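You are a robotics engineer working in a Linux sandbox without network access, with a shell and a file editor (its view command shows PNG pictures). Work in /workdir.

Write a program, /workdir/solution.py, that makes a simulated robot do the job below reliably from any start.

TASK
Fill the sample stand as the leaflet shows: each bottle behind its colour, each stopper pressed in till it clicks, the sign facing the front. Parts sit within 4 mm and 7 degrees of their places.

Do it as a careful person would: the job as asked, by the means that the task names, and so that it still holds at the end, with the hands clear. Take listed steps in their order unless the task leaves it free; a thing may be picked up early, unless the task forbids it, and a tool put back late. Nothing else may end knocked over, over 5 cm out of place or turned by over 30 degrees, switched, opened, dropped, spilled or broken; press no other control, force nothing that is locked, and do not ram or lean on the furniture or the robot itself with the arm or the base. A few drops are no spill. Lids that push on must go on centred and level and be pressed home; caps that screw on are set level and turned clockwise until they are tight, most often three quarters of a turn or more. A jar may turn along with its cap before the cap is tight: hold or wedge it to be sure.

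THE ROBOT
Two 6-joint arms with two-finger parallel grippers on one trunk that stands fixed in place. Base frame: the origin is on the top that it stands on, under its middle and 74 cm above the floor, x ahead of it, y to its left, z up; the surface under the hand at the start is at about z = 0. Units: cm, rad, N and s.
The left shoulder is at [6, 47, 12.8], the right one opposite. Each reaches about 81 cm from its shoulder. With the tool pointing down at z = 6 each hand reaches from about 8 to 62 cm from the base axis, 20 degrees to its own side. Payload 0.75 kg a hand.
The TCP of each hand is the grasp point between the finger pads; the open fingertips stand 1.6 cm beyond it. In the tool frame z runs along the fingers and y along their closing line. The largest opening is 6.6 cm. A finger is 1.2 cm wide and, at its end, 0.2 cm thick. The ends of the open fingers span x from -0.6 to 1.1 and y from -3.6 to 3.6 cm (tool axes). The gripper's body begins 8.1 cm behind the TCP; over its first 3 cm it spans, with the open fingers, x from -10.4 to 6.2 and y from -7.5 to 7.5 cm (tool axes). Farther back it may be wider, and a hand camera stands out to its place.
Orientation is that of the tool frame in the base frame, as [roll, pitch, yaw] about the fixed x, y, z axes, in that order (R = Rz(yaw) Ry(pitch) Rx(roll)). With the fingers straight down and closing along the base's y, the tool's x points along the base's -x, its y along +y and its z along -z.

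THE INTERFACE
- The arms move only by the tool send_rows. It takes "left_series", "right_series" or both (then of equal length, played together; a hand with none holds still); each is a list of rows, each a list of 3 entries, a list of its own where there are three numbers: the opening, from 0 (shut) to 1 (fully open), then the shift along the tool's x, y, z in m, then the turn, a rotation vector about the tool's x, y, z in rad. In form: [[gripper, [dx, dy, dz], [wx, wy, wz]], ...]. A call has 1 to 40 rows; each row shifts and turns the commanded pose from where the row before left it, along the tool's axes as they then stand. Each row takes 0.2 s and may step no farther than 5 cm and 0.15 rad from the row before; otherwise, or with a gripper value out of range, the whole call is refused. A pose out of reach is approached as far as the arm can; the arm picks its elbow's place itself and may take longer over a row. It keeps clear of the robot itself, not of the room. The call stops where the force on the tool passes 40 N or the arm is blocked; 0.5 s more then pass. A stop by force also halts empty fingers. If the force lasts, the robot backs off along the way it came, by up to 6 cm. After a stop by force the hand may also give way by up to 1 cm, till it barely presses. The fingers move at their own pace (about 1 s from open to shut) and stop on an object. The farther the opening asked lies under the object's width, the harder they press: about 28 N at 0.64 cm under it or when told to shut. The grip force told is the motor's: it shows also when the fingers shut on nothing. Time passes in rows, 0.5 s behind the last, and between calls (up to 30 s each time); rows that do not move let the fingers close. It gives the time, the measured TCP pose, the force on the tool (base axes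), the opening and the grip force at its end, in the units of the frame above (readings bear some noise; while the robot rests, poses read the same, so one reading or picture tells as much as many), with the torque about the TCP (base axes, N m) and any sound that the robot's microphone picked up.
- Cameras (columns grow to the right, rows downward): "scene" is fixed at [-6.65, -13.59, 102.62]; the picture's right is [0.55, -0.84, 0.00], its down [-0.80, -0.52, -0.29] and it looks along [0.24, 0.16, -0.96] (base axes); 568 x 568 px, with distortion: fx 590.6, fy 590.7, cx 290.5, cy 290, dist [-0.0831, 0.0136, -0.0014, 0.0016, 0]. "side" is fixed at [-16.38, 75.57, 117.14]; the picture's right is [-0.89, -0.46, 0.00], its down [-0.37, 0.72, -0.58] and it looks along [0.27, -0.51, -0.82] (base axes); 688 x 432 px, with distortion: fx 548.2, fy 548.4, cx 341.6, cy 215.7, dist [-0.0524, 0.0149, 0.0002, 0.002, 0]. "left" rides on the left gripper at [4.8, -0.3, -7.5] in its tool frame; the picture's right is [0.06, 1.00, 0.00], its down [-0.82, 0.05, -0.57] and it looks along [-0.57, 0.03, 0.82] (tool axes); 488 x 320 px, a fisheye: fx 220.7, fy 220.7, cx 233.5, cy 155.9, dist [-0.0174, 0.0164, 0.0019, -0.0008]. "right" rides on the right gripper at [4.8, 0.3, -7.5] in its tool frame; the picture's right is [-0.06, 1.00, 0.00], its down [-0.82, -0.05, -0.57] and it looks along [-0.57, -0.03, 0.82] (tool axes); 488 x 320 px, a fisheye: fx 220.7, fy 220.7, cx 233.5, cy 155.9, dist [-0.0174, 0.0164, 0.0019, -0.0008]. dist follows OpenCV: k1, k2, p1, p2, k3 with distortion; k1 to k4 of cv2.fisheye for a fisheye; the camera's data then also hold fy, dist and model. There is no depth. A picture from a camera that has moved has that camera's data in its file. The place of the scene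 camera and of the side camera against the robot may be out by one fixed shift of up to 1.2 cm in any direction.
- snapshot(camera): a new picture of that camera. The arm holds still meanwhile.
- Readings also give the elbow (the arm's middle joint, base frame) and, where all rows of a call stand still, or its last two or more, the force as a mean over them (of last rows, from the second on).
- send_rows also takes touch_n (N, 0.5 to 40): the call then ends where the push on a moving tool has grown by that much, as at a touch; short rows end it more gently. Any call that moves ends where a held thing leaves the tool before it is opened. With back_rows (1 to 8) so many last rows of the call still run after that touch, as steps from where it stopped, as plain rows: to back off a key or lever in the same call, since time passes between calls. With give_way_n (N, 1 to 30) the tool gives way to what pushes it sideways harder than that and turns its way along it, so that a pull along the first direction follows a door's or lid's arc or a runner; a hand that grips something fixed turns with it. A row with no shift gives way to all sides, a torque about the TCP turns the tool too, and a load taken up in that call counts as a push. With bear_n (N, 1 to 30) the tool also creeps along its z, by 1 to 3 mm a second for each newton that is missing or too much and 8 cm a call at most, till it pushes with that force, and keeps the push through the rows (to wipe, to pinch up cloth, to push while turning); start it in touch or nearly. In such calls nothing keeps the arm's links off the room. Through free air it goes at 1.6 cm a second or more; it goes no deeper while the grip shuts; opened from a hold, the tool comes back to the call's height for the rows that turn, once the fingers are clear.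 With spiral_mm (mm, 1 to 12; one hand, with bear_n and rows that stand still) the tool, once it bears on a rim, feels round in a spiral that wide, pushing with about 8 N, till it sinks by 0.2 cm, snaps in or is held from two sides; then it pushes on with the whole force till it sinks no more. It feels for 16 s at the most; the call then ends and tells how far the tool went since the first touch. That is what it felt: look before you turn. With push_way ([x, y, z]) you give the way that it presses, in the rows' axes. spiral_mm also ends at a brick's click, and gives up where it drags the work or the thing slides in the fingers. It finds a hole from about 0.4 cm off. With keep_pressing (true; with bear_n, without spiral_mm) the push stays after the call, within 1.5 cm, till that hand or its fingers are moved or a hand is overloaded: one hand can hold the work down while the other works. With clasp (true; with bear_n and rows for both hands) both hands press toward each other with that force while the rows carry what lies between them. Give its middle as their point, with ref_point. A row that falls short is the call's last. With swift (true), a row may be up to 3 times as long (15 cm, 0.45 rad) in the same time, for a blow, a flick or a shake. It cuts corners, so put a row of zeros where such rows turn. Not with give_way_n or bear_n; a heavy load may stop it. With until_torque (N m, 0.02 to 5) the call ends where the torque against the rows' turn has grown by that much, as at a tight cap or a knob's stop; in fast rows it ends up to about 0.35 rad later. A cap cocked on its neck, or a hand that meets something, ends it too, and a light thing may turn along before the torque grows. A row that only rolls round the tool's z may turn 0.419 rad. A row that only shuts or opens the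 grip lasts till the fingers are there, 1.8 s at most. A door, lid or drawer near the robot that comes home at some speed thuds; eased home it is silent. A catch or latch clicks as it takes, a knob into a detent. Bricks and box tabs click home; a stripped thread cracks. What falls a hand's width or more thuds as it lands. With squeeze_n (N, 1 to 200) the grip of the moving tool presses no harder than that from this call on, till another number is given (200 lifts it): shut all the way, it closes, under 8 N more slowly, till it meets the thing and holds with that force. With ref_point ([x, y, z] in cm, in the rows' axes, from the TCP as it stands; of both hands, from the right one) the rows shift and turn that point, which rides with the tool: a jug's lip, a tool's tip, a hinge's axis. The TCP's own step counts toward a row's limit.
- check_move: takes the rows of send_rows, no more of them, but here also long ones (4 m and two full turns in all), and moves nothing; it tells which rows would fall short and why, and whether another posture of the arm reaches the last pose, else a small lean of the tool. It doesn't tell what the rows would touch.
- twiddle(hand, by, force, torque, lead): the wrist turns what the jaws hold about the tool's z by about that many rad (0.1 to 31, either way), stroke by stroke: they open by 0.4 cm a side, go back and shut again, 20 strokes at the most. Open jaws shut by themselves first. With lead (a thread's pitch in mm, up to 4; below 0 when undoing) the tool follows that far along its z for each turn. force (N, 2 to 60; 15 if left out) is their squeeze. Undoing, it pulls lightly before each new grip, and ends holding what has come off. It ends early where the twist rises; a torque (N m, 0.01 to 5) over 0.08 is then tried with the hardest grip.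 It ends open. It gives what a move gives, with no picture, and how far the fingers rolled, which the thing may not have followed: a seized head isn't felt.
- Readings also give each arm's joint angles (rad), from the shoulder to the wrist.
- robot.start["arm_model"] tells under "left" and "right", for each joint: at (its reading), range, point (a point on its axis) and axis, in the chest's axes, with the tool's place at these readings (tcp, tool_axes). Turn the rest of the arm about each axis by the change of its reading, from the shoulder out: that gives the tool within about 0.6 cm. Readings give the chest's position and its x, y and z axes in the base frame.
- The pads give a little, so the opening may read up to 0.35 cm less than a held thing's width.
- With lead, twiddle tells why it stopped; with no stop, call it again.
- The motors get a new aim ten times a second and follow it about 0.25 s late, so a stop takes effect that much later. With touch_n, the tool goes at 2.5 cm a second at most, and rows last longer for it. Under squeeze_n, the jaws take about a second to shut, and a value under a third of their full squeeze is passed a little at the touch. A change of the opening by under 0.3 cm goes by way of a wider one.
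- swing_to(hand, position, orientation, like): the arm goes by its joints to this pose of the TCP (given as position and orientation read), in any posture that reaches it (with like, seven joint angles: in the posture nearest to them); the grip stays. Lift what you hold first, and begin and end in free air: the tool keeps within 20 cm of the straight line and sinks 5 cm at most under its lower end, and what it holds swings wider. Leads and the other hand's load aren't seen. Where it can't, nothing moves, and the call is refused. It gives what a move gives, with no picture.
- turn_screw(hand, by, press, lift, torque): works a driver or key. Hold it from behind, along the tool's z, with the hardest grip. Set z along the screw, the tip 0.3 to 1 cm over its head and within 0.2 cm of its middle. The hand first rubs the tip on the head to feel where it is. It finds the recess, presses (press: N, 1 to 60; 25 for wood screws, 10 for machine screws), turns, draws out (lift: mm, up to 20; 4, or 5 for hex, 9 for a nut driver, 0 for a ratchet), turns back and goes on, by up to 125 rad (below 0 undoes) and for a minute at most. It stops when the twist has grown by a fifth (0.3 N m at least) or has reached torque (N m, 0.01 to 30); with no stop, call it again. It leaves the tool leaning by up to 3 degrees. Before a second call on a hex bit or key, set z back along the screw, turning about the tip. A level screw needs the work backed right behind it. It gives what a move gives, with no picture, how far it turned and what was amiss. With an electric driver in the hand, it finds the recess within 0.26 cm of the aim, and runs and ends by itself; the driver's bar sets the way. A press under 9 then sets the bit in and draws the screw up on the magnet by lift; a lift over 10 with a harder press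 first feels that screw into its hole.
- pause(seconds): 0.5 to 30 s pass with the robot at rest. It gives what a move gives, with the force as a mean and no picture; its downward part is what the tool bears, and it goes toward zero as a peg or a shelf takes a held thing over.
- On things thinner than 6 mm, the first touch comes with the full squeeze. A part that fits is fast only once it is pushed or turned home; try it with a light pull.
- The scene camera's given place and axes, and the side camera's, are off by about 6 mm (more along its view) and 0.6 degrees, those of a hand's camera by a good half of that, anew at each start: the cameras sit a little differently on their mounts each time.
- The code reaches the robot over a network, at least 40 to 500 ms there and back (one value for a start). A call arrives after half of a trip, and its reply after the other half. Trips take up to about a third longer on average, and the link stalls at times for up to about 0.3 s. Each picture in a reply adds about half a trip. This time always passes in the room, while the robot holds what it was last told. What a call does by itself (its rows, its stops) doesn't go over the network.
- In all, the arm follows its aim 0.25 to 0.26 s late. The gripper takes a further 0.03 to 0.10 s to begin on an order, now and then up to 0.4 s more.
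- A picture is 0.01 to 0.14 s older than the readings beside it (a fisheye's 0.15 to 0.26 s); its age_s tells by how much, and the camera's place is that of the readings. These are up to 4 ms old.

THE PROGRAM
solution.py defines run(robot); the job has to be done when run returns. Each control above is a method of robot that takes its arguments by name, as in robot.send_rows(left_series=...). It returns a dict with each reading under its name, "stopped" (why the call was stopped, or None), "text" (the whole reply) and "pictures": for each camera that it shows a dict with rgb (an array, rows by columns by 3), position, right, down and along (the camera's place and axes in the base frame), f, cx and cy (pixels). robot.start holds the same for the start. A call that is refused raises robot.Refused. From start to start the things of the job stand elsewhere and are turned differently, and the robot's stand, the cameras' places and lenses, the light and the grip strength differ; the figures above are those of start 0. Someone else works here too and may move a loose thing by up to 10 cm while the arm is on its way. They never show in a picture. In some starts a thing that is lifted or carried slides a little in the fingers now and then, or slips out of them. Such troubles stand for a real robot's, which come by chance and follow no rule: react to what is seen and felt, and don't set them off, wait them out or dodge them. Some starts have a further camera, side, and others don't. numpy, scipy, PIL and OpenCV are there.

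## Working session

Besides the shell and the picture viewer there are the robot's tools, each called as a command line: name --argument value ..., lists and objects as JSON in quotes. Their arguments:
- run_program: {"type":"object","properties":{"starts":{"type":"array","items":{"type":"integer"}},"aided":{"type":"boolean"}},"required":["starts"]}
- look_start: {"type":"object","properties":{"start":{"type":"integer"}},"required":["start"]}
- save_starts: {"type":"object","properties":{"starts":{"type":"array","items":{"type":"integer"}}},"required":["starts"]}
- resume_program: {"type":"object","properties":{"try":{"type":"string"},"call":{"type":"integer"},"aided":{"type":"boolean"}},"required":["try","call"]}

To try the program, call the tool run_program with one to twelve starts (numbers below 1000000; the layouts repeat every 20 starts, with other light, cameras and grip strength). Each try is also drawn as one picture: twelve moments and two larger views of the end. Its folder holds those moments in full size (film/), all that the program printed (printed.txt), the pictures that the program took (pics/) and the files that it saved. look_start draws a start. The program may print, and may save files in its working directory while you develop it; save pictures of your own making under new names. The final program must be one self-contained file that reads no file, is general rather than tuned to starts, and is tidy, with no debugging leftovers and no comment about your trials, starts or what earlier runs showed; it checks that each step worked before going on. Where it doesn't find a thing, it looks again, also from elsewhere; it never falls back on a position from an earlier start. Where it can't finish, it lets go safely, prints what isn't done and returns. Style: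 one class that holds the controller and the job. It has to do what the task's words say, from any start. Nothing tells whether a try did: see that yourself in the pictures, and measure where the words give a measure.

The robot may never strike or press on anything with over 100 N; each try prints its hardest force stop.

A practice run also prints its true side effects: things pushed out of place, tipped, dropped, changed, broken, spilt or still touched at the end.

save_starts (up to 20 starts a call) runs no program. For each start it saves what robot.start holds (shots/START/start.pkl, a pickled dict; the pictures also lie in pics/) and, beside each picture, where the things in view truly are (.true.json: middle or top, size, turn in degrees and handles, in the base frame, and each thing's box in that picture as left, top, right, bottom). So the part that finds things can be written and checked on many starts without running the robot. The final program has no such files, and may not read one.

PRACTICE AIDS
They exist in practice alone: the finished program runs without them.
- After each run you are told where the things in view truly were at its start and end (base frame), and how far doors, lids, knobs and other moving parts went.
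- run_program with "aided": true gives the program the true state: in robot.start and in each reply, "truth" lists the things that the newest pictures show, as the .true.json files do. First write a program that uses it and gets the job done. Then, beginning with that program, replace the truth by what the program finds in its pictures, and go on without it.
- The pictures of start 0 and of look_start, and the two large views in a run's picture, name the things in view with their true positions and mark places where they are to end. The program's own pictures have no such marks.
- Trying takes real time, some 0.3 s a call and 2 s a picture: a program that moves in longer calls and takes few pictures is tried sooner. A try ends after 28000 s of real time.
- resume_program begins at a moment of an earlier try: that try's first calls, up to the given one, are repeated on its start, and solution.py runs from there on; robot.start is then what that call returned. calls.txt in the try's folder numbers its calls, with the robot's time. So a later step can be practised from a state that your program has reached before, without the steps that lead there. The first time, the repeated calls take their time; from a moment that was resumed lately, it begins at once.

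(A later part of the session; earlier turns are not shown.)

```bash
cd /workdir; cat src/a_geom.py src/b_cam.py src/c_models.py
```

```text
"""Fill the sample stand: six bottles, six stoppers and the sign, in the leaflet's order.

Lengths are in cm and angles in rad; poses are 4 x 4 matrices in the base frame.
The arms read some degrees off, so one Kalman filter learns their joint offsets and
the camera mounts together with the poses of all things, from edges in the pictures.
A part that no single hand can take all the way is passed on: bottles and stoppers
by way of a free spot on the table, the sign from hand to hand.
"""
from itertools import islice

import cv2
import numpy as np
from scipy.spatial.transform import Rotation

HANDS = ('left', 'right')
OTHER = {'left': 'right', 'right': 'left'}
SIDE = {'left': 1, 'right': -1}
X, Y, Z = np.eye(3)
inv = np.linalg.inv
norm = np.linalg.norm


# ------------------------------------------------------------------ poses

def turn(vector):
    return cv2.Rodrigues(np.asarray(vector, float))[0]


def frame(place=(0, 0, 0), axes=np.eye(3)):
    pose = np.eye(4)
    pose[:3, :3], pose[:3, 3] = axes, place
    return pose


def twist(x):
    return frame(x[:3], turn(x[3:]))


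def untwist(pose):
    return np.r_[pose[:3, 3], Rotation.from_matrix(pose[:3, :3]).as_rotvec()]


def adjoint(pose):
    axes = pose[:3, :3]
    return np.block([[axes, np.cross(pose[:3, 3], axes.T).T], [np.zeros((3, 3)), axes]])


def flat(x, y, yaw=0.0, z=0.0):
    return frame((x, y, z), turn(yaw * Z))


def raised(pose, height):
    return frame(height * Z) @ pose


def apply(pose, points):
    """Points moved by one pose, or by each of a stack of poses."""
    shift = pose[:, None, :3, 3] if pose.ndim == 3 else pose[:3, 3]
    return np.asarray(points) @ np.swapaxes(pose[..., :3, :3], -1, -2) + shift


def unit(vectors):
    return vectors / (norm(vectors, axis=-1, keepdims=True) + 1e-12)


def wrap(angle):
    return (angle + np.pi) % (2 * np.pi) - np.pi


def heading(vector):
    return np.arctan2(vector[1], vector[0])


def yaw_of(pose):
    return np.arctan2(-pose[0, 1], pose[1, 1])


def tilt_of(pose):
    return np.arccos(np.clip(pose[2, 2], -1, 1))


def circle(count):
    return np.arange(count) * 2 * np.pi / count


def ring(count):
    return np.c_[np.cos(circle(count)), np.sin(circle(count)), np.zeros(count)]


def grid(*axes):
    return np.stack(np.meshgrid(*axes, indexing='ij'), -1).reshape(-1, len(axes)).astype(float)


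def line(start, end, step=2.0, angle=0.12):
    shift = end[:3, 3] - start[:3, 3]
    change = untwist(inv(start) @ end)[3:]
    count = int(max(norm(shift) / step, norm(change) / angle)) + 1
    return [frame(start[:3, 3] + share * shift, start[:3, :3] @ turn(share * change))
            for share in np.arange(1, count + 1) / count]


# ------------------------------------------------------------------ solids

def block(half, low, high, pose=np.eye(4), radius=0.0):
    """An upright box whose upright edges are rounded by the radius."""
    return pose @ frame((low + high) / 2 * Z), np.array([*half, (high - low) / 2]), radius


def post(radius, low, high, pose=np.eye(4)):
    return block((radius, radius), low, high, pose, radius)


def rod(start, end, radius):
    along = unit(end - start)
    across = unit(np.cross(along, (0.01, 0.02, 1)))
    return post(radius, -2, norm(end - start) + 2, frame(start, np.c_[across, np.cross(along, across), along]))


def moved(pose, solids):
    return [(pose @ place, half, radius) for place, half, radius in solids]


def skin(solids):
    """Points over the surface of the solids."""
    parts = []
    for pose, half, radius in solids:
        if radius:
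            points = np.vstack([radius * ring(10) + z * Z for z in np.linspace(-half[2], half[2], 4)])
        else:
            points = grid(*[np.linspace(-size, size, int(size) + 2) for size in half])
        parts.append(apply(pose, points))
    return np.vstack(parts)


def grounded(axes, solids):
    """The pose with these axes at which the solids rest on the table, round the origin."""
    points = apply(frame(axes=axes), skin(solids))
    return frame(-np.r_[points[:, :2].mean(0), points[:, 2].min()], axes)


def distance(points, solids, limit=6.0):
    """Signed distance of each point from the nearest solid, up to the limit."""
    nearest = np.full(points.shape[:-1], limit)
    low, high = points.reshape(-1, 3).min(0), points.reshape(-1, 3).max(0)
    for pose, half, radius in solids:
        extent = abs(pose[:3, :3]) @ half + limit
        if np.any(pose[:3, 3] + extent < low) or np.any(pose[:3, 3] - extent > high):
            continue
        x, y, z = np.moveaxis(abs((points - pose[:3, 3]) @ pose[:3, :3]) - half + (radius, radius, 0), -1, 0)
        side = np.hypot(np.maximum(x, 0), np.maximum(y, 0)) + np.minimum(np.maximum(x, y), 0) - radius
        outside = np.hypot(np.maximum(side, 0), np.maximum(z, 0))
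        nearest = np.minimum(nearest, outside + np.minimum(np.maximum(side, z), 0))
    return nearest


def blocked(eye, points, solids):
    """Which of the points a solid hides from the eye."""
    hidden = np.zeros(len(points), bool)
    end = 1 - 0.25 / norm(points - eye, axis=1)
    for pose, half, radius in solids:
        if radius:
            pose = pose @ flat(0, 0, heading((eye - pose[:3, 3]) @ pose[:3, :3]))
        start, way = (eye - pose[:3, 3]) @ pose[:3, :3], (points - eye) @ pose[:3, :3] + 1e-9
        size = half + (0.1, 0.1, 0)
        a, b = (-size - start) / way, (size - start) / way
        enter, leave = np.minimum(a, b).max(1), np.maximum(a, b).min(1)
        hidden |= (enter < leave) & (enter > 0) & (enter < end)
    return hidden


# ------------------------------------------------------------------ arm and hand

UPPER_ARM, FOREARM, HAND_LENGTH, WRIST_REACH = np.array([5.955, 0, 30.0]), 30.0, 19.97, 60.1
JOINT_MIN = np.array([-2.6, -1.7, 0.42, -2.9, 0.15, -2.95])
JOINT_MAX = np.array([2.6, 1.19, 3.05, 2.9, 2.15, 2.95])
COMFORT = np.array([0.3, 0.3, 0.85, 0.4, 0.4, 0.6, 0.3, 0.15, 0.3, 0.4, 0.3, 0.6])     # margins to these limits
FULL_OPENING = 6.6
PAD = np.array([0.27, 0, 1.0])      # where the fingers press, in the tool frame
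ARM_BASE = [post(11.5, 0, 1.5), post(7.0, 1.5, 8), post(6.0, 8, 17), block((7, 5), 0, 6, frame(-13 * X))]
BASE_GUARD = [post(11.5, 0, 8), post(8.6, 0, 19)]       # within this the robot may refuse a pose
TRUNK = [post(5.5, 0, 23), rod(9 * Z, 60 * Z - 17 * X, 4)]
GRIPPER = [block((5.1, 7.5), -12.5, -8.1, frame(1.1 * X)), block((3.8, 3.0), -14.5, -8.1, frame(-7.7 * X)),
           block((1.5, 1.5), -9, -7, frame(4.8 * X))]
# Rows of z, least and greatest x, and how far a finger's faces lie outside the opening there.
FINGER = ((1.6, -0.2, 0.8, 0, 0.45), (0.6, -0.5, 1.1, 0.1, 0.8), (-0.5, -0.9, 1.3, 0.2, 1.2),
          (-1.6, -1.3, 1.5, 0.3, 1.7), (-2.8, -1.7, 1.9, 0.4, 2.9), (-4.3, -2.2, 2.1, 0.6, 4.0),
          (-6.2, -2.8, 2.3, 0.8, 4.2))


def tool(place, yaw, lean=0.0):
    """Fingers down, the camera looking toward yaw, the fingertips leaning that way."""
    return frame(place, turn(yaw * Z) @ turn(-lean * Y) @ np.diag([-1.0, 1, -1]))


def pinch(place, yaw, lean):
    """The tool's pose with its pads at the place."""
    return tool(place, yaw, lean) @ frame(-PAD)


def viewpoint(point, yaw, reach, slant):
    """The tool's pose with the camera seeing the point clear of the fingers, at a slant from straight down."""
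    eye = point - reach * turn(yaw * Z) @ (np.sin(slant), 0, -np.cos(slant))
    return tool(eye, yaw, slant - 0.35) @ frame((-4.8, 0, 7.5))


def forward(hand, q):
    """Tool pose, elbow and wrist for six joint angles, measured from the shoulder."""
    sign = -SIDE[hand]
    axes = turn(sign * q[0] * Z) @ turn(q[1] * Y)
    elbow = axes @ UPPER_ARM
    axes = axes @ turn(q[2] * Y)
    wrist = elbow + FOREARM * axes[:, 2]
    axes = axes @ turn(sign * q[3] * Z) @ turn(q[4] * Y) @ turn(sign * q[5] * Z)
    return frame(wrist + HAND_LENGTH * axes[:, 2], axes), elbow, wrist


def backward(hand, pose):
    """Elbow-up joint angles for a tool pose measured from the shoulder."""
    sign = -SIDE[hand]
    wrist = pose[:3, 3] - HAND_LENGTH * pose[:3, 2]
    upper, crank = norm(UPPER_ARM), np.arctan2(UPPER_ARM[0], UPPER_ARM[2])
    cosine = (wrist @ wrist - upper ** 2 - FOREARM ** 2) / (2 * upper * FOREARM)
    bend = np.arccos(np.clip(cosine, -1, 1))
    waist = heading(wrist)
    lift = (np.arctan2(norm(wrist[:2]), wrist[2]) - crank
            - np.arctan2(FOREARM * np.sin(bend), upper + FOREARM * np.cos(bend)))
    rest = (turn(waist * Z) @ turn((lift + bend + crank) * Y)).T @ pose[:3, :3]
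    return np.array([sign * waist, lift, bend + crank, sign * heading(rest[:, 2]),
                     tilt_of(rest), sign * np.arctan2(rest[2, 1], -rest[2, 0])])


def within_limits(hand, pose):
    """The nearest pose, measured from the shoulder, that the arm can take."""
    wrist = apply(pose, -HAND_LENGTH * Z)
    pose = frame(-max(norm(wrist) - WRIST_REACH, 0) * unit(wrist)) @ pose
    return forward(hand, np.clip(backward(hand, pose), JOINT_MIN, JOINT_MAX))[0]


def fingers(opening):
    return [block((x, y / 2), low, high, frame(side * (opening + y) / 2 * Y))
            for side in (-1, 1) for x, y, low, high in ((1.3, 1.4, -1.6, 1.6), (2.5, 4.2, -8.1, -1.6))]


def hand_points(opening):
    """Points over the fingers and the gripper, in the tool frame, and the room that each needs."""
    points = [skin(GRIPPER), grid([-3, 3], [-3, 3], [-15, -18, -21])]
    for z, low, high, inner, outer in FINGER:
        across = opening / 2 + np.linspace(inner, outer, 3)
        points.append(grid(np.linspace(low, high, 3), np.r_[across, -across], [z]))
    points = np.vstack(points)
    return points, np.interp(points[:, 2], (-8, 0.6, 1.6), (0.8, 0.25, 0.1))


def rows(poses, opening):
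    """The rows of a series that leads from pose to pose."""
    steps = [untwist(inv(a) @ b) for a, b in zip(poses, poses[1:])]
    return [[float(np.clip(opening / FULL_OPENING, 0, 1)), (step[:3] / 100).tolist(), step[3:].tolist()]
            for step in steps]


def arc(start, end, pivot):
    """Poses from start to end that swing round the pivot and never turn the wrist through its stop."""
    def polar(pose):
        wrist = pose[:3, 3] - HAND_LENGTH * pose[:3, 2] - pivot
        return np.array([heading(wrist), norm(wrist[:2]), wrist[2], wrap(yaw_of(pose) - heading(wrist))])

    first, way = polar(start), polar(end) - polar(start)
    lean = [turn(-yaw_of(pose) * Z) @ pose[:3, :3] for pose in (start, end)]
    change = Rotation.from_matrix(lean[0].T @ lean[1]).as_rotvec()
    length = norm([way[0] * (first[1] + max(way[1], 0)), way[1], way[2]]) + HAND_LENGTH * norm(change)
    count = int(max(length / 3.0, (abs(way[0] + way[3]) + norm(change)) / 0.13)) + 1
    poses = []
    for share in np.arange(1, count + 1) / count:
        bearing, radius, z, yaw = first + share * way
        axes = turn((bearing + yaw) * Z) @ lean[0] @ turn(share * change)
        wrist = pivot + (radius * np.cos(bearing), radius * np.sin(bearing), z)
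        poses.append(frame(wrist + HAND_LENGTH * axes[:, 2], axes))
    return poses


# ------------------------------------------------------------------ pictures

# Colours as they look once the picture is balanced on the table top.
RGB = {name: np.array(colour, float) for name, colour in {
    'table': (75, 125, 112), 'wood': (165, 142, 82), 'dark': (40, 36, 28), 'paper': (166, 180, 159),
    'purple': (66, 42, 52), 'tray': (100, 97, 73), 'cork': (125, 96, 60), 'plug': (165, 155, 120),
    'glass': (135, 165, 155),
    'red patch': (190, 78, 60), 'yellow patch': (217, 212, 60), 'orange patch': (215, 142, 50),
    'green patch': (74, 138, 81), 'brown patch': (118, 84, 58), 'black patch': (62, 69, 64),
    'red label': (125, 57, 46), 'yellow label': (132, 128, 28), 'orange label': (148, 90, 23),
    'green label': (51, 96, 53), 'brown label': (79, 57, 38), 'black label': (46, 53, 49),
    'red spice': (104, 107, 89), 'yellow spice': (148, 148, 95), 'orange spice': (170, 139, 87),
    'green spice': (134, 121, 91), 'brown spice': (122, 108, 91), 'black spice': (90, 97, 87)}.items()}


def camera_pose(picture):
    axes = np.c_[picture['right'], picture['down'], picture['along']]
    return frame(picture['position'], Rotation.from_matrix(axes).as_matrix())


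def project(view, points):
    """Pixels of points that are given in the camera's frame."""
    a, b, depth = np.moveaxis(points, -1, 0)
    k = view['dist']
    if view['model'] == 'fisheye':
        radius = np.hypot(a, b) + 1e-9
        angle = np.arctan2(radius, depth)
        t = np.minimum(angle, 1.5) ** 2
        scale = angle * (1 + t * (k[0] + t * (k[1] + t * (k[2] + t * k[3])))) / radius
        x, y = a * scale, b * scale
    else:
        a, b = a / np.maximum(depth, 1e-3), b / np.maximum(depth, 1e-3)
        t = np.minimum(a * a + b * b, 1.5)
        scale = 1 + t * (k[0] + t * (k[1] + t * k[4]))
        x = a * scale + 2 * k[2] * a * b + k[3] * (t + 2 * a * a)
        y = b * scale + k[2] * (t + 2 * b * b) + 2 * k[3] * a * b
    return np.stack([view['f'] * x + view['cx'], view['fy'] * y + view['cy']], -1)


def cells(view, poses, points):
    """Row and column indices of the points, placed by each pose; those outside fall on the border."""
    where = project(view, apply(inv(view['pose']) @ poses, points))
    where = np.clip(where + 0.5, 0, np.subtract(view['free'].shape[::-1], 1)).astype(int)
    return where[..., 1], where[..., 0]


def sample(image, where):
    """Bilinear samples of an image at a rows x columns x 2 array of pixels."""
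    where = where.astype(np.float32)
    return cv2.remap(image, where[..., 0], where[..., 1], cv2.INTER_LINEAR)


def table_gain(view, points):
    """The gain per channel that gives the table top, which most of the points show, its usual colour, or None."""
    rgb, where = cv2.blur(view['rgb'], (5, 5)).astype(float), cells(view, np.eye(4)[None], points)
    shown = rgb[where][view['free'][where] > 0]
    if len(shown) < 40:
        return None
    red, green, blue = np.moveaxis(rgb * RGB['table'] / (np.median(shown, axis=0) + 1), -1, 0)
    teal = (green > 1.25 * red) & (blue > 1.12 * red) & (blue > 0.68 * green) & (green > 45)
    return RGB['table'] / np.median(rgb[teal], axis=0) if teal.mean() > 0.02 else None


def tint(rgb):
    """Two numbers for the hue and one, of little weight, for the brightness."""
    log = np.log(np.asarray(rgb, np.float32) + 12)
    return np.stack([log[..., 0] - log[..., 1] + 0.06, log[..., 2] - log[..., 1] + 0.1, 0.2 * log.mean(-1)], -1)


def likeness(view, colour):
    """From 0 to 1, how much each pixel looks like the named colour; a burnt-out channel may be brighter."""
    if colour not in view['likeness']:
        image, burnt, wanted = view['image'], view['burnt'], tint(RGB[colour])
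        light = np.sum(image * ~burnt, -1) / (~burnt @ RGB[colour] + 1)
        shown = tint(np.maximum(image, burnt * light[..., None] * RGB[colour]))
        tolerance = 0.11 + 0.3 * norm(wanted[:2])
        view['likeness'][colour] = np.exp(-np.sum((shown - wanted) ** 2, -1) / tolerance ** 2)
< truncated lines 358-504 >
...2.5 * Y))],
    'sign': [block(SIGN_HALF[:2], 0, 2 * SIGN_HALF[2])],
    'bottle': [post(1.7, 0, 6.7), post(1.25, 6.7, 8.2)],
    'stopper': [post(0.9, 0, 1.1), post(1.35, 1.1, 2.6)]}
CORE = {'stand': (0, 2.2, STAND_TOP), 'tray': (0, 0, 1.8), 'leaflet': (0, -4, 11), 'sign': (0, 0, 14),
        'bottle': (0, 0, 5.5), 'stopper': (0, 0, 2.3)}
RESTS = {**dict.fromkeys(('stand', 'leaflet'), [flat(0, 0, yaw) for yaw in circle(64)]),
         **dict.fromkeys(('tray', 'sign'), [flat(0, 0, yaw) for yaw in circle(48)[:24]]),
         **dict.fromkeys(ROUND, [np.eye(4)])}
RESTS['sign'] = [raised(pose, 0.45) for pose in RESTS['sign']]
FALLEN = {kind: [flat(0, 0, yaw) @ grounded(turn(tilt * Y), SOLIDS[kind])
                 for tilt in tilts for yaw in circle(24 if 0 < tilt < 3 else 1)]
          for kind, tilts in (('bottle', (0, np.pi, np.pi / 2)), ('stopper', (0, np.pi, np.pi / 2, 1.03)))}
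SUPPORTS = {'tray': ('tray', 1.4), 'stand': ('wood', STAND_TOP)}       # colour and height
LEAST_EDGES = {'stand': 32, 'sign': 25, 'bottle': 20, 'stopper': 12}
LEAST_SHARE = {'stand': 0.5, 'sign': 0.4, 'bottle': 0.42, 'stopper': 0.5}
SURE_SHARE = 0.55                   # of the edges of a thing that is found anew
FINGER_LINES = np.array([[(0.628, 0, 1.481), (-0.112, 0, 1.488)],
                         [(-0.112, 0, 1.488), (-2.704, 0.726, -5.7)],
                         [(0.858, 0.121, 1.6), (1.697, 1.973, -2.6)]])
GLASS = np.array([0.3, 0.5, 0.8])   # the step of colour into glass
FROM_CORK, FROM_PURPLE = (-0.5, 0.5, 0.7), (-0.35, 0.9, 0.05)


def rectangle(x, y, z, half, spacing):
    """Points round a level rectangle, with their directions and outward directions."""
    points, outward = [], []
    for axis, other in ((0, 1), (1, 0)):
        count = int(2 * half[other] / spacing) + 1
        for side in (-1, 1):
            for share in (np.arange(count) + 0.5) / count * 2 - 1:
                out = side * np.eye(3)[axis]
                points.append((x, y, z) + half[axis] * out + share * (half[other] - 0.15) * np.eye(3)[other])
                outward.append(out)
    return np.array(points), np.cross(Z, outward), np.array(outward)


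def hoop(radius, z, count=32):
    """Points round a level circle, with their directions and outward directions."""
    return radius * ring(count) + z * Z, np.cross(Z, ring(count)), ring(count)


def band(radius, angles, heights):
    return np.array([(radius * np.cos(angle), radius * np.sin(angle), z) for angle in angles for z in heights])


def toward(model, eye):
    """For each edge point, the cosine between its outward direction and the way to the eye."""
    return np.sum(unit(eye - model[:, :3]) * model[:, 6:9], 1)


def belt(eye, radius, z, outward, step, **options):
    """The part in sight of an edge round a cylinder."""
    model = edges(*hoop(radius, z), step, **options)
    model = model[toward(model, eye) > 0.08]
    model[:, 6:9] = outward
    return model


def flanks(eye, radius, low, high, step, **options):
    """The two straight outlines of a cylinder."""
    spread = np.arccos(min(radius / (norm(eye[:2]) + 1e-9), 1))
    parts = []
    for angle in (heading(eye) - spread, heading(eye) + spread):
        points = band(radius, [angle], np.arange(low, high, 0.35))
        parts.append(edges(points, Z, band(1, [angle], [0]), step, **options))
    return np.vstack(parts)[:None if spread > 0.7 else 0]


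STAND_PRINT = np.vstack(
    [edges(hole + hoop(HOLE_RADIUS, STAND_TOP, 20)[0], *hoop(1, 0, 20)[1:], RGB['wood'] - RGB['dark'], weight=0.3)
     for hole in HOLES]
    + [edges(*rectangle(hole[0], PATCH_Y, STAND_TOP, PATCH_HALF, 0.5), RGB['wood'] - RGB[colour + ' patch'])
       for hole, colour in zip(HOLES, BOTTLES)]
    + [edges(*rectangle(0, SLOT_Y, STAND_TOP, SLOT_HALF, 0.7), RGB['wood'] - RGB['dark'])])
STAND_RIM = edges(*rectangle(0, 0, STAND_TOP, STAND_HALF, 0.8), RGB['table'] - RGB['wood'], weight=0.6)


def stand_outline(eye):
    return np.vstack([STAND_PRINT, STAND_RIM[toward(STAND_RIM, eye) < 0]])


def bottle_outline(eye, colour):
    label, spice = RGB[colour + ' label'], RGB[colour + ' spice']
    parts = [belt(eye, 1.722, 2.76, -Z, spice - label), belt(eye, 1.722, 5.67, Z, spice - label),
             flanks(eye, 1.722, 3.0, 5.6, RGB['table'] - label, purity=0.2),
             belt(eye, 1.71, 0.34, -Z, unit(RGB['table'] - spice) + unit(RGB['dark'] - spice), purity=0.2)]
    if unit(eye - 8.2 * Z)[2] > 0.5:
        parts += [edges(*hoop(1.26, 8.18), -GLASS, weight=0.6), edges(*hoop(0.996, 8.18), GLASS, weight=0.6)]
    else:
        parts.append(flanks(eye, 1.26, 7.1, 8.1, -GLASS))
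    return np.vstack(parts)


def stopper_outline(eye):
    parts = [flanks(eye, 1.355, 1.25, 2.4, FROM_CORK, purity=0)]
    for radius, z, side in ((1.35, 2.49, 1), (1.34, 1.065, -1)):
        rim = edges(*hoop(radius, z), FROM_CORK, purity=0)
        parts.append(rim[toward(rim, eye) * side * (eye[2] - z) < 0])
    return np.vstack(parts)


SIGN_LABEL = edges(*[part @ turn(-np.pi / 2 * X) for part in rectangle(0, 11.71, SIGN_HALF[1], (9.72, 2.41), 0.8)],
                   RGB['purple'] - RGB['paper'])


def sign_outline(eye):
    """The edges of the board that have the background beside them and, from the front, those of its label."""
    middle = SIGN_HALF[2] * Z
    parts = [SIGN_LABEL] if unit(eye - middle)[1] < -0.3 else []
    for axis in range(3):
        a, b = (axis + 1) % 3, (axis + 2) % 3
        for side_a, side_b in grid([-1, 1], [-1, 1]):
            shown = [side * (eye - middle)[k] > SIGN_HALF[k] for k, side in ((a, side_a), (b, side_b))]
            if shown[0] != shown[1]:
                out_a, out_b = side_a * np.eye(3)[a], side_b * np.eye(3)[b]
                along = np.linspace(-1, 1, int(4 * SIGN_HALF[axis]) + 3) * (SIGN_HALF[axis] - 0.2)
                points = middle + SIGN_HALF * (out_a + out_b) + np.outer(along, np.eye(3)[axis])
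                parts.append(edges(points, np.eye(3)[axis], out_b if shown[0] else out_a, FROM_PURPLE, purity=0))
    model = np.vstack(parts)
    return model[abs(np.sum(unit(eye - model[:, :3]) * model[:, 3:6], 1)) < 0.93]


def finger_lines(opening, side):
    return (FINGER_LINES + opening / 2 * Y) * (1, side, 1)


def mask_hand(view, mount, opening):
    """Take the fingers and the rim of the lens out of the free part of a hand camera's picture."""
    rows, columns = np.indices(view['free'].shape)
    view['free'][np.hypot(columns - view['cx'], rows - view['cy']) > 1.08 * view['f']] = 0
    for side in (-1, 1):
        (tip, corner), (_, root), (_, knuckle) = project(view, apply(inv(mount), finger_lines(opening, side)))
        outside = view['cx'] + side * 300
        shape = np.int32([tip, corner, root, (root[0], 400), (outside, 400), (outside, knuckle[1] - 18),
                          knuckle + (side * 15, -6), knuckle])
        cv2.fillPoly(view['free'], [shape], 0)
        cv2.polylines(view['free'], [shape], True, 0, 7)


def finger_outline(opening):
    parts = []
    for side in (-1, 1):
        shares = (np.linspace(0.2, 0.8, 6), np.linspace(0.05, 0.9, 22), np.linspace(0.06, 0.8, 18))
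        for (a, b), share, outward in zip(finger_lines(opening, side), shares, (-side * Y, -side * Y, X)):
            parts.append(edges(a + share[:, None] * (b - a), b - a, outward, (1, 1.2, 1)))
    return np.vstack(parts)


OUTLINES = {'stand': stand_outline, 'sign': sign_outline, **dict.fromkeys(STOPPERS, stopper_outline),
            **{colour: lambda eye, colour=colour: bottle_outline(eye, colour) for colour in BOTTLES}}

# Coloured marks by which things are searched for; the x of a round thing faces the camera.
MARKS = {
    'stand': [(grid(hole[0] + np.array([-1.2, 0, 1.2]), PATCH_Y + np.array([-0.3, 0.3]), [STAND_TOP]),
               colour + ' patch', 0.5) for hole, colour in zip(HOLES, BOTTLES)]
    + [(np.vstack([grid(np.linspace(-15.6, 15.6, 13), [2.2], [STAND_TOP]),
                   grid(np.linspace(-15.6, 15.6, 7), [-2.2, -0.6], [STAND_TOP]),
                   grid([-15, -12.5, 12.5, 15], [4.2], [STAND_TOP])]), 'wood', 3),
       (np.vstack([HOLES + STAND_TOP * Z, grid(np.linspace(-9, 9, 7), [SLOT_Y], [STAND_TOP])]), 'wood', -0.6),
       (rectangle(0, 0, 2.0, (19, 7.7), 4)[0], 'wood', -1.2)],
    'tray': [(np.vstack([grid([-7.6, -2.75, 2.75, 7.6], [-4.8, -1.5, 1.5, 4.8], [1.8]),
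                         grid([-5.5, 0, 5.5], [0], [1.8])]), 'tray', 2),
             (TRAY_SEATS + 2.5 * Z, 'cork', 0.7),
             (rectangle(0, 0, 0.9, (9.6, 6.8), 3)[0], 'table', 1.5)],
    'leaflet': [(apply(LEAFLET_FACE, grid(np.linspace(-20, 20, 9), [0], [1, 5, 12, 20, 28])), 'paper', 2),
                (apply(LEAFLET_FACE, grid([-22, 22], [0], [2, 6, 10])), 'paper', -1),
                (grid(np.linspace(-20, 20, 9), [-10.6], [0]), 'table', 1)],
    'sign': [(grid(np.linspace(-9.4, 9.4, 7), [0], [3.5, 6, 8.3, 14.3]), 'purple', 3),
             (np.vstack([grid([-10.7, 10.7], [0], [4, 8, 12, 14]),
                         grid(np.linspace(-9, 9, 5), [-1.4, 1.4], [2.4])]), 'purple', -1.5),
             (grid(np.linspace(-11, 11, 6), [-1.4, 1.4], [2.4]), 'table', -1)],
    **dict.fromkeys(STOPPERS, [(np.vstack([hoop(1.0, 2.6, 8)[0], hoop(0.4, 2.6, 4)[0]]), 'cork', 2),
                               (band(1.9, np.linspace(1.2, 5.08, 8), [2.6]), 'cork', -1.5),
                               (band(2.0, np.linspace(-0.8, 0.8, 3), [1.1]), 'cork', -0.5)]),
    **{colour: [(band(1.7, np.linspace(-0.9, 0.9, 5), [3.4, 5.0]), colour + ' label', 2),
                (np.vstack([band(1.5, np.linspace(-1.2, 1.2, 5), [6.3]), band(1.7, [-0.5, 0.5], [1.6])]),
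                 colour + ' spice', 2),
                (band(2.4, [-1.5, 1.5], [1.5, 4, 6.5]), 'table', 0.8)] for colour in BOTTLES}}
PRINT_MARKS = [(grid(np.linspace(-8, 8, 9), [0], [9.8, 11.2, 12.8]), 'purple', -1)]


# Radius, top and colour of each section of a round part, from the foot up.
SECTIONS = {**dict.fromkeys(STOPPERS, [(0.85, 1.1, 'plug'), (1.35, 2.6, 'cork')]),
            **{colour: [(1.7, 2.76, colour + ' spice'), (1.7, 5.67, colour + ' label'),
                        (1.7, 6.7, colour + ' spice'), (1.25, 8.2, 'glass')] for colour in BOTTLES}}


def coat(name, eye):
    """Points that are spread evenly over what the eye sees of a round part, and their colours."""
    radii, tops, colours = zip(*SECTIONS[name])
    sight = unit(tops[-1] / 2 * Z - eye)
    across = unit(np.cross(sight, (0.01, 0.02, 1)))
    span, depths = (np.linspace(-1, 1, count) * (tops[-1] / 2 + 0.6) for count in (21, 50))
    rays = tops[-1] / 2 * Z + grid(span, span, depths) @ [across, np.cross(sight, across), sight]
    section = np.searchsorted((0, *tops), rays[:, 2])
    inside = (norm(rays[:, :2], axis=1) < np.take((0, *radii, 0), section)).reshape(-1, len(depths))
    first = (inside & (inside.cumsum(1) == 1)).ravel()
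    return [(rays[first & (section == k + 1)], colour) for k, colour in enumerate(colours)]


def resemblance(views, name, poses):
    """How many points of a round part the pictures bear out, at each of some nearby poses of one attitude."""
    return np.mean([sum(view['evidence'][colour][cells(view, poses, points)].sum(1)
                        for points, colour in coat(name, apply(inv(poses[len(poses) // 2]), view['pose'][:3, 3])))
                    for view in views], 0)


def faced(view, pose):
    """The sign's pose, turned round if its print is not on the side that was taken for its front."""
    printed = rate(view, PRINT_MARKS, pose[None])[0] > 0
    return pose if printed == (apply(inv(pose), view['pose'][:3, 3])[1] < 0) else pose @ flat(0, 0, np.pi)


def picture_noise(name, seen):
    """The covariance of one picture's fit; the sign's distance shows poorly, and so does its face if seen edge-on."""
    spread = np.diag([0.04] * 3 + [0.001] * 3) ** 2
    if name == 'sign':
        sight = np.r_[inv(seen)[:3, 3] - SIGN_HALF[2] * Z, 0, 0, 0]
        spread += np.outer(sight, sight) * 0.025 ** 2
        spread += np.diag([0.6, 0, 0.6, 0, 0.05, 0]) ** 2 * (abs(unit(sight)[1]) < 0.2)
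    return spread


# ------------------------------------------------------------------ how the parts are handled

SEATS = {**{colour: ('stand', frame(hole + HOLE_FLOOR * Z)) for colour, hole in zip(BOTTLES, HOLES)},
         **{stopper: (colour, frame(STOPPER_SEAT * Z)) for stopper, colour in zip(STOPPERS, BOTTLES)},
         'sign': ('stand', frame((0, SLOT_Y, SLOT_FLOOR)))}
DEPTH = {'bottle': STAND_TOP - HOLE_FLOOR, 'stopper': 1.1, 'sign': STAND_TOP - SLOT_FLOOR}
MIDDLE = {'bottle': 4.1, 'stopper': 1.3, 'sign': SIGN_HALF[2]}
PAD_HEIGHT = {'bottle': 4.8, 'stopper': 2.05, 'sign': 12.3}
LYING_PADS = {'bottle': (4.8, 2.0), 'stopper': (2.05,)}
PICK_RISE = {'bottle': 5.2, 'stopper': 2.4, 'sign': 4.0}    # from the grip up to where the fingers are clear
OPENING = {'bottle': 5.0, 'stopper': 4.4, 'sign': 3.0}
WIDTH = {'bottle': (2.9, 3.7), 'stopper': (2.2, 2.9), 'sign': (0.5, 1.0)}
CLEAR_HEIGHT = 13.0     # of a part's foot over the filled stand
SETTLE_RISE, PUSH_LENGTH = 2.0, 9.0
LEANS, LYING_LEANS = (0, 0.2, 0.35, 0.5, 0.6, -0.2, -0.4), (0, 0.3, 0.55, 0.75, 0.95, -0.3, -0.55, -0.7)
SIGN_GRIPS = [pinch((x, 0, PAD_HEIGHT['sign']), yaw, lean)
              for x, yaw, lean in grid((-8.3, -6, -4, -2, 0, 2, 4, 6, 8.3), (0, np.pi), (-0.3, 0, 0.25, 0.45, 0.65))]
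MEETINGS = [flat(x, y, yaw, 14.0) for x, y, yaw in grid((20, 28), (-7, 0, 7), circle(12))]
PASSING_COST, LAYING_COST = 2.5, 10.0
LAID = {kind: [grounded(turn(side * tilt * Y), SOLIDS[kind]) for side in (-1, 1)]
        for kind, tilt in (('bottle', np.pi / 2), ('stopper', 1.9))}     # an inverted stopper tips over from here
SLIDES = [frame(PAD + (x, 0, z), turn(pitch * Y)) @ frame(-PAD)
          for x, z, pitch in ((0, 0.7, 0), (0, 1.4, 0), (0, -0.7, 0), (0.7, 0, 0), (-0.7, 0, 0),
                              (0, 0, 0.2), (0, 0, -0.2), (0, 0, 0.4), (0, 0, -0.4))]
SIGN_LEANS = (-0.07, -0.035, 0, 0.035, 0.07)        # that the slot allows
FEET = {**dict.fromkeys(ROUND, np.zeros((1, 3))), 'sign': grid([-7, 7], [0], [0])}
CALIBRATION_VIEWS = ((0, 30, 0.45), (0.9, 26, 0.35), (-0.9, 26, 0.35), (0, 23, 0.8), (0.5, 30, 0.7), (-0.5, 30, 0.7))
LOOKOUTS = np.array([(42, 45, 0), (42, 18, 0), (12, 20, 0), (20, 62, 0), (25, -5, 0)])


def awkwardness(held):
    """A cost for holding a part aslant or off its middle."""
    grip = inv(held)
    return 2.5 * tilt_of(grip @ np.diag([1, -1, -1, 1])) ** 2 + 0.025 * norm(apply(grip, PAD)[:2]) ** 2


def centred(held, kind):
    """A part's pose in the tool frame once the fingers have squared and centred it."""
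    if kind in ROUND:
        change = np.cross(held[:3, 2], unit(held[:3, 2] * (1, 0, 1)))
        held = held @ flat(0, 0, -np.arctan2(held[1, 0], held[1, 1]))
    else:
        change = np.cross(held[:3, 1], np.sign(held[1, 1]) * Y)
    held = frame(PAD, turn(change)) @ frame(-PAD) @ held
    return frame(-held[1, 3] * Y) @ held
```

```bash
cd /workdir; sed -n 70,201p src/b_cam.py; sed -n 1,32p src/c_models.py
```

```text
def likeness(view, colour):
    """From 0 to 1, how much each pixel looks like the named colour; a burnt-out channel may be brighter."""
    if colour not in view['likeness']:
        image, burnt, wanted = view['image'], view['burnt'], tint(RGB[colour])
        light = np.sum(image * ~burnt, -1) / (~burnt @ RGB[colour] + 1)
        shown = tint(np.maximum(image, burnt * light[..., None] * RGB[colour]))
        tolerance = 0.11 + 0.3 * norm(wanted[:2])
        view['likeness'][colour] = np.exp(-np.sum((shown - wanted) ** 2, -1) / tolerance ** 2)
    return view['likeness'][colour]


def rate(view, marks, poses):
    """How well the picture shows coloured marks at each pose: near 1 if all match, below 0 if none.

    marks lists (points, colour, weight); a negative weight asks for any other colour."""
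    total = np.zeros(len(poses))
    for points, colour, weight in marks:
        evidence = (likeness(view, colour) - 0.35) * (view['free'] > 0)
        total += weight * evidence[cells(view, poses, points)].mean(1)
    return total / sum(0.65 * weight if weight > 0 else -0.35 * weight for _, _, weight in marks)


def covered(view, solids):
    """A mask of the pixels in which the solids show."""
    mask = np.zeros_like(view['free'])
    for solid in solids:
        points = apply(inv(view['pose']), skin([solid]))
        if points[:, 2].max() > 1:
            cv2.fillConvexPoly(mask, cv2.convexHull(np.int32(project(view, points[points[:, 2] > 1]) + 0.5)), 1)
    return cv2.dilate(mask, np.ones((5, 5))) > 0


def evidence(view, colours, grounds, free):
    """For each of a thing's colours, an image that is 1 where it shows, 0 at its other colours and -1 on the ground.

    grounds gives, for each colour of the ground, the mask in which it is to be expected."""
    tints = tint(view['image'])
    weights = np.array([mask * np.exp(-np.sum((tints - tint(RGB[colour])) ** 2, -1) / 0.04) + 1e-20
                        for colour, mask in {**dict.fromkeys(colours, 1), **grounds}.items()])
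    shares = weights[:len(colours)] / weights.sum(0)
    return dict(zip(colours, (shares + shares.sum(0) - 1) * free))


def facing(poses, eye):
    """The poses, turned about their z until their x faces the eye."""
    x, y, _ = np.einsum('ni,nij->jn', eye - poses[:, :3, 3], poses[:, :3, :3])
    spin = np.tile(np.eye(4), (len(poses), 1, 1))
    spin[:, :3, :3] = Rotation.from_rotvec(np.outer(np.arctan2(y, x), Z)).as_matrix()
    return poses @ spin


def scatter(places, attitudes):
    """Every attitude (a pose) shifted to every place."""
    poses = np.repeat(np.array(attitudes)[None], len(places), 0)
    poses[:, :, :3, 3] += places[:, None]
    return poses.reshape(-1, 4, 4)


def square(centre, reach, step):
    """Places on the table round a centre; the reach may differ along x and y."""
    counts = np.round(np.broadcast_to(reach, 2) / step)
    return grid(*[middle + step * np.arange(-count, count + 1) for middle, count in zip(centre, counts)], [0])


def jostle(poses, step, angles):
    """The poses, each shifted a step every level way and turned on the spot by each angle."""
    turned = np.repeat(poses[None], len(angles), 0)
    turned[:, :, :3, :3] = np.array([turn(angle * Z) for angle in angles])[:, None] @ poses[:, :3, :3]
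    return scatter(step * square((0, 0), 1, 1), turned.reshape(-1, 4, 4))


def edges(points, along, outward, step, purity=0.6, weight=1.0):
    """Rows of place, direction, outward direction, outward step of colour, purity and weight.

    The purity is how closely the step in the picture has to match."""
    points = np.asarray(points, float)
    parts = [np.broadcast_to(part, points.shape) for part in (points, along, outward, unit(np.array(step, float)))]
    return np.c_[np.hstack(parts), np.full(len(points), purity), np.full(len(points), weight)]


def seek_edges(view, seen, model, width):
    """For each edge point in sight, the matching colour step within width pixels, if any."""
    place = project(view, apply(seen, model[:, :3]))
    along = project(view, apply(seen, model[:, :3] + 0.01 * model[:, 3:6])) - place
    outward = project(view, apply(seen, model[:, :3] + 0.01 * model[:, 6:9])) - place
    normal = unit(np.c_[along[:, 1], -along[:, 0]])
    normal *= np.where(np.sum(normal * outward, 1) < 0, -1, 1)[:, None]
    steps = np.arange(-width - 1, width + 1.01, 0.5)
    track = place[:, None] + steps[None, :, None] * normal[:, None]
    free = sample(view['free'], track) > 250
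    profile = sample(view['image'], track)
    slope = profile[:, 2:] - profile[:, :-2]
    match = np.einsum('nsc,nc->ns', slope, model[:, 9:12])
    match = np.where(match > model[:, 12:13] * norm(slope, axis=2), match, 0.3 * match)
    peak = (match[:, 1:-1] >= match[:, 2:]) & (match[:, 1:-1] > match[:, :-2]) & free[:, :-4] & free[:, 4:]
    rank = peak * np.sqrt(np.maximum(match[:, 1:-1], 0)) * np.exp(-0.5 * (steps[2:-2] / width) ** 2)
    rows, k = np.arange(len(model)), rank.argmax(1)
    a, b, c = match[rows, k], match[rows, k + 1], match[rows, k + 2]
    offset = steps[k + 2] + 0.25 * (a - c) / np.minimum(a - 2 * b + c, -1e-6)
    visible = free[:, len(steps) // 2]
    return visible, visible & peak[rows, k] & (b > 2), place + offset[:, None] * normal, normal


def fit_edges(view, seen, spread, outline, widths, start):
    """Fit a thing's pose in the camera's frame, which is expected with a covariance in its own frame.

    outline(eye) gives the edges that show from the eye; they are sought round the pose start.
    Returns how many edge points fit, their share of those in sight, the pose and its covariance."""
    prior, x = inv(spread), untwist(inv(seen) @ start)
    for width in widths:
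        pose = seen @ twist(x)
        model = outline(inv(pose)[:3, 3])
        if len(model) < 8:
            return 0, 0.0, seen, spread
        visible, found, target, normal = seek_edges(view, pose, model, width)
        if found.sum() < 8:
            return 0, 0.0, seen, spread
        points, target, normal = model[found, :3], target[found], normal[found]
        for _ in range(3):
            local = apply(seen @ twist(x), points)
            place = project(view, local)
            miss = np.sum((place - target) * normal, 1)
            slope = np.stack([np.sum((project(view, local + 1e-3 * d) - place) * normal, 1)
                              for d in seen[:3, :3].T], 1) * 1e3
            jacobian = np.c_[slope, np.cross(points @ turn(x[3:]).T, slope)]
            weight = model[found, 13] / (1 + (miss / (0.22 * width)) ** 2) / (0.25 * width ** 2)
            information = jacobian.T @ (jacobian * weight[:, None]) + prior
            x = x - np.linalg.solve(information, jacobian.T @ (weight * miss) + prior @ x)
    good = int(np.sum(abs(miss) < np.maximum(1, 0.05 * norm(slope, axis=1))))
    return good, good / visible.sum(), seen @ twist(x), inv(information)


# ------------------------------------------------------------------ the things
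# Each thing's frame lies under its middle, z up; the front of the stand and the sign is toward -y.

BOTTLES = ('red', 'yellow', 'orange', 'green', 'brown', 'black')
STOPPERS = tuple(f'stopper {number}' for number in range(1, 7))
PARTS = BOTTLES + STOPPERS + ('sign',)
KIND = {**{name: name for name in ('stand', 'tray', 'leaflet', 'holder', 'sign')},
        **dict.fromkeys(BOTTLES, 'bottle'), **dict.fromkeys(STOPPERS, 'stopper')}
ROUND = ('bottle', 'stopper')

STAND_TOP, STAND_HALF = 4.0, (16.38, 5.12)
HOLES = np.c_[5.2 * (np.arange(6) - 2.5), np.full(6, -0.6), np.zeros(6)]
HOLE_FLOOR, HOLE_RADIUS, PATCH_Y, PATCH_HALF = 1.4, 1.91, -3.85, (2.0, 0.85)
SLOT_FLOOR, SLOT_Y, SLOT_HALF = 2.05, 3.61, (10.06, 0.435)
SIGN_HALF = np.array([10.0, 0.4, 7.25])
TRAY_SEATS = grid([-5.5, 0, 5.5], [-2.8, 2.8], [0.7])
STOPPER_SEAT = 7.1                  # above the foot of its bottle
LEAFLET_FACE = frame(-9.65 * Y, turn(-0.468 * X))
SOLIDS = {
    'stand': [block((16.5, 5.2), 0, STAND_TOP)],
    'tray': [block((8.3, 5.5), 0, 1.8)],
    'holder': [block((11.6, 2.0), 0, 2.4)],
    'leaflet': [block((21.5, 3), 0, 30, LEAFLET_FACE @ frame(2.5 * Y))],
    'sign': [block(SIGN_HALF[:2], 0, 2 * SIGN_HALF[2])],
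    'bottle': [post(1.7, 0, 6.7), post(1.25, 6.7, 8.2)],
    'stopper': [post(0.9, 0, 1.1), post(1.35, 1.1, 2.6)]}
CORE = {'stand': (0, 2.2, STAND_TOP), 'tray': (0, 0, 1.8), 'leaflet': (0, -4, 11), 'sign': (0, 0, 14),
        'bottle': (0, 0, 5.5), 'stopper': (0, 0, 2.3)}
RESTS = {**dict.fromkeys(('stand', 'leaflet'), [flat(0, 0, yaw) for yaw in circle(64)]),
         **dict.fromkeys(('tray', 'sign'), [flat(0, 0, yaw) for yaw in circle(48)[:24]]),
         **dict.fromkeys(ROUND, [np.eye(4)])}
RESTS['sign'] = [raised(pose, 0.45) for pose in RESTS['sign']]
```

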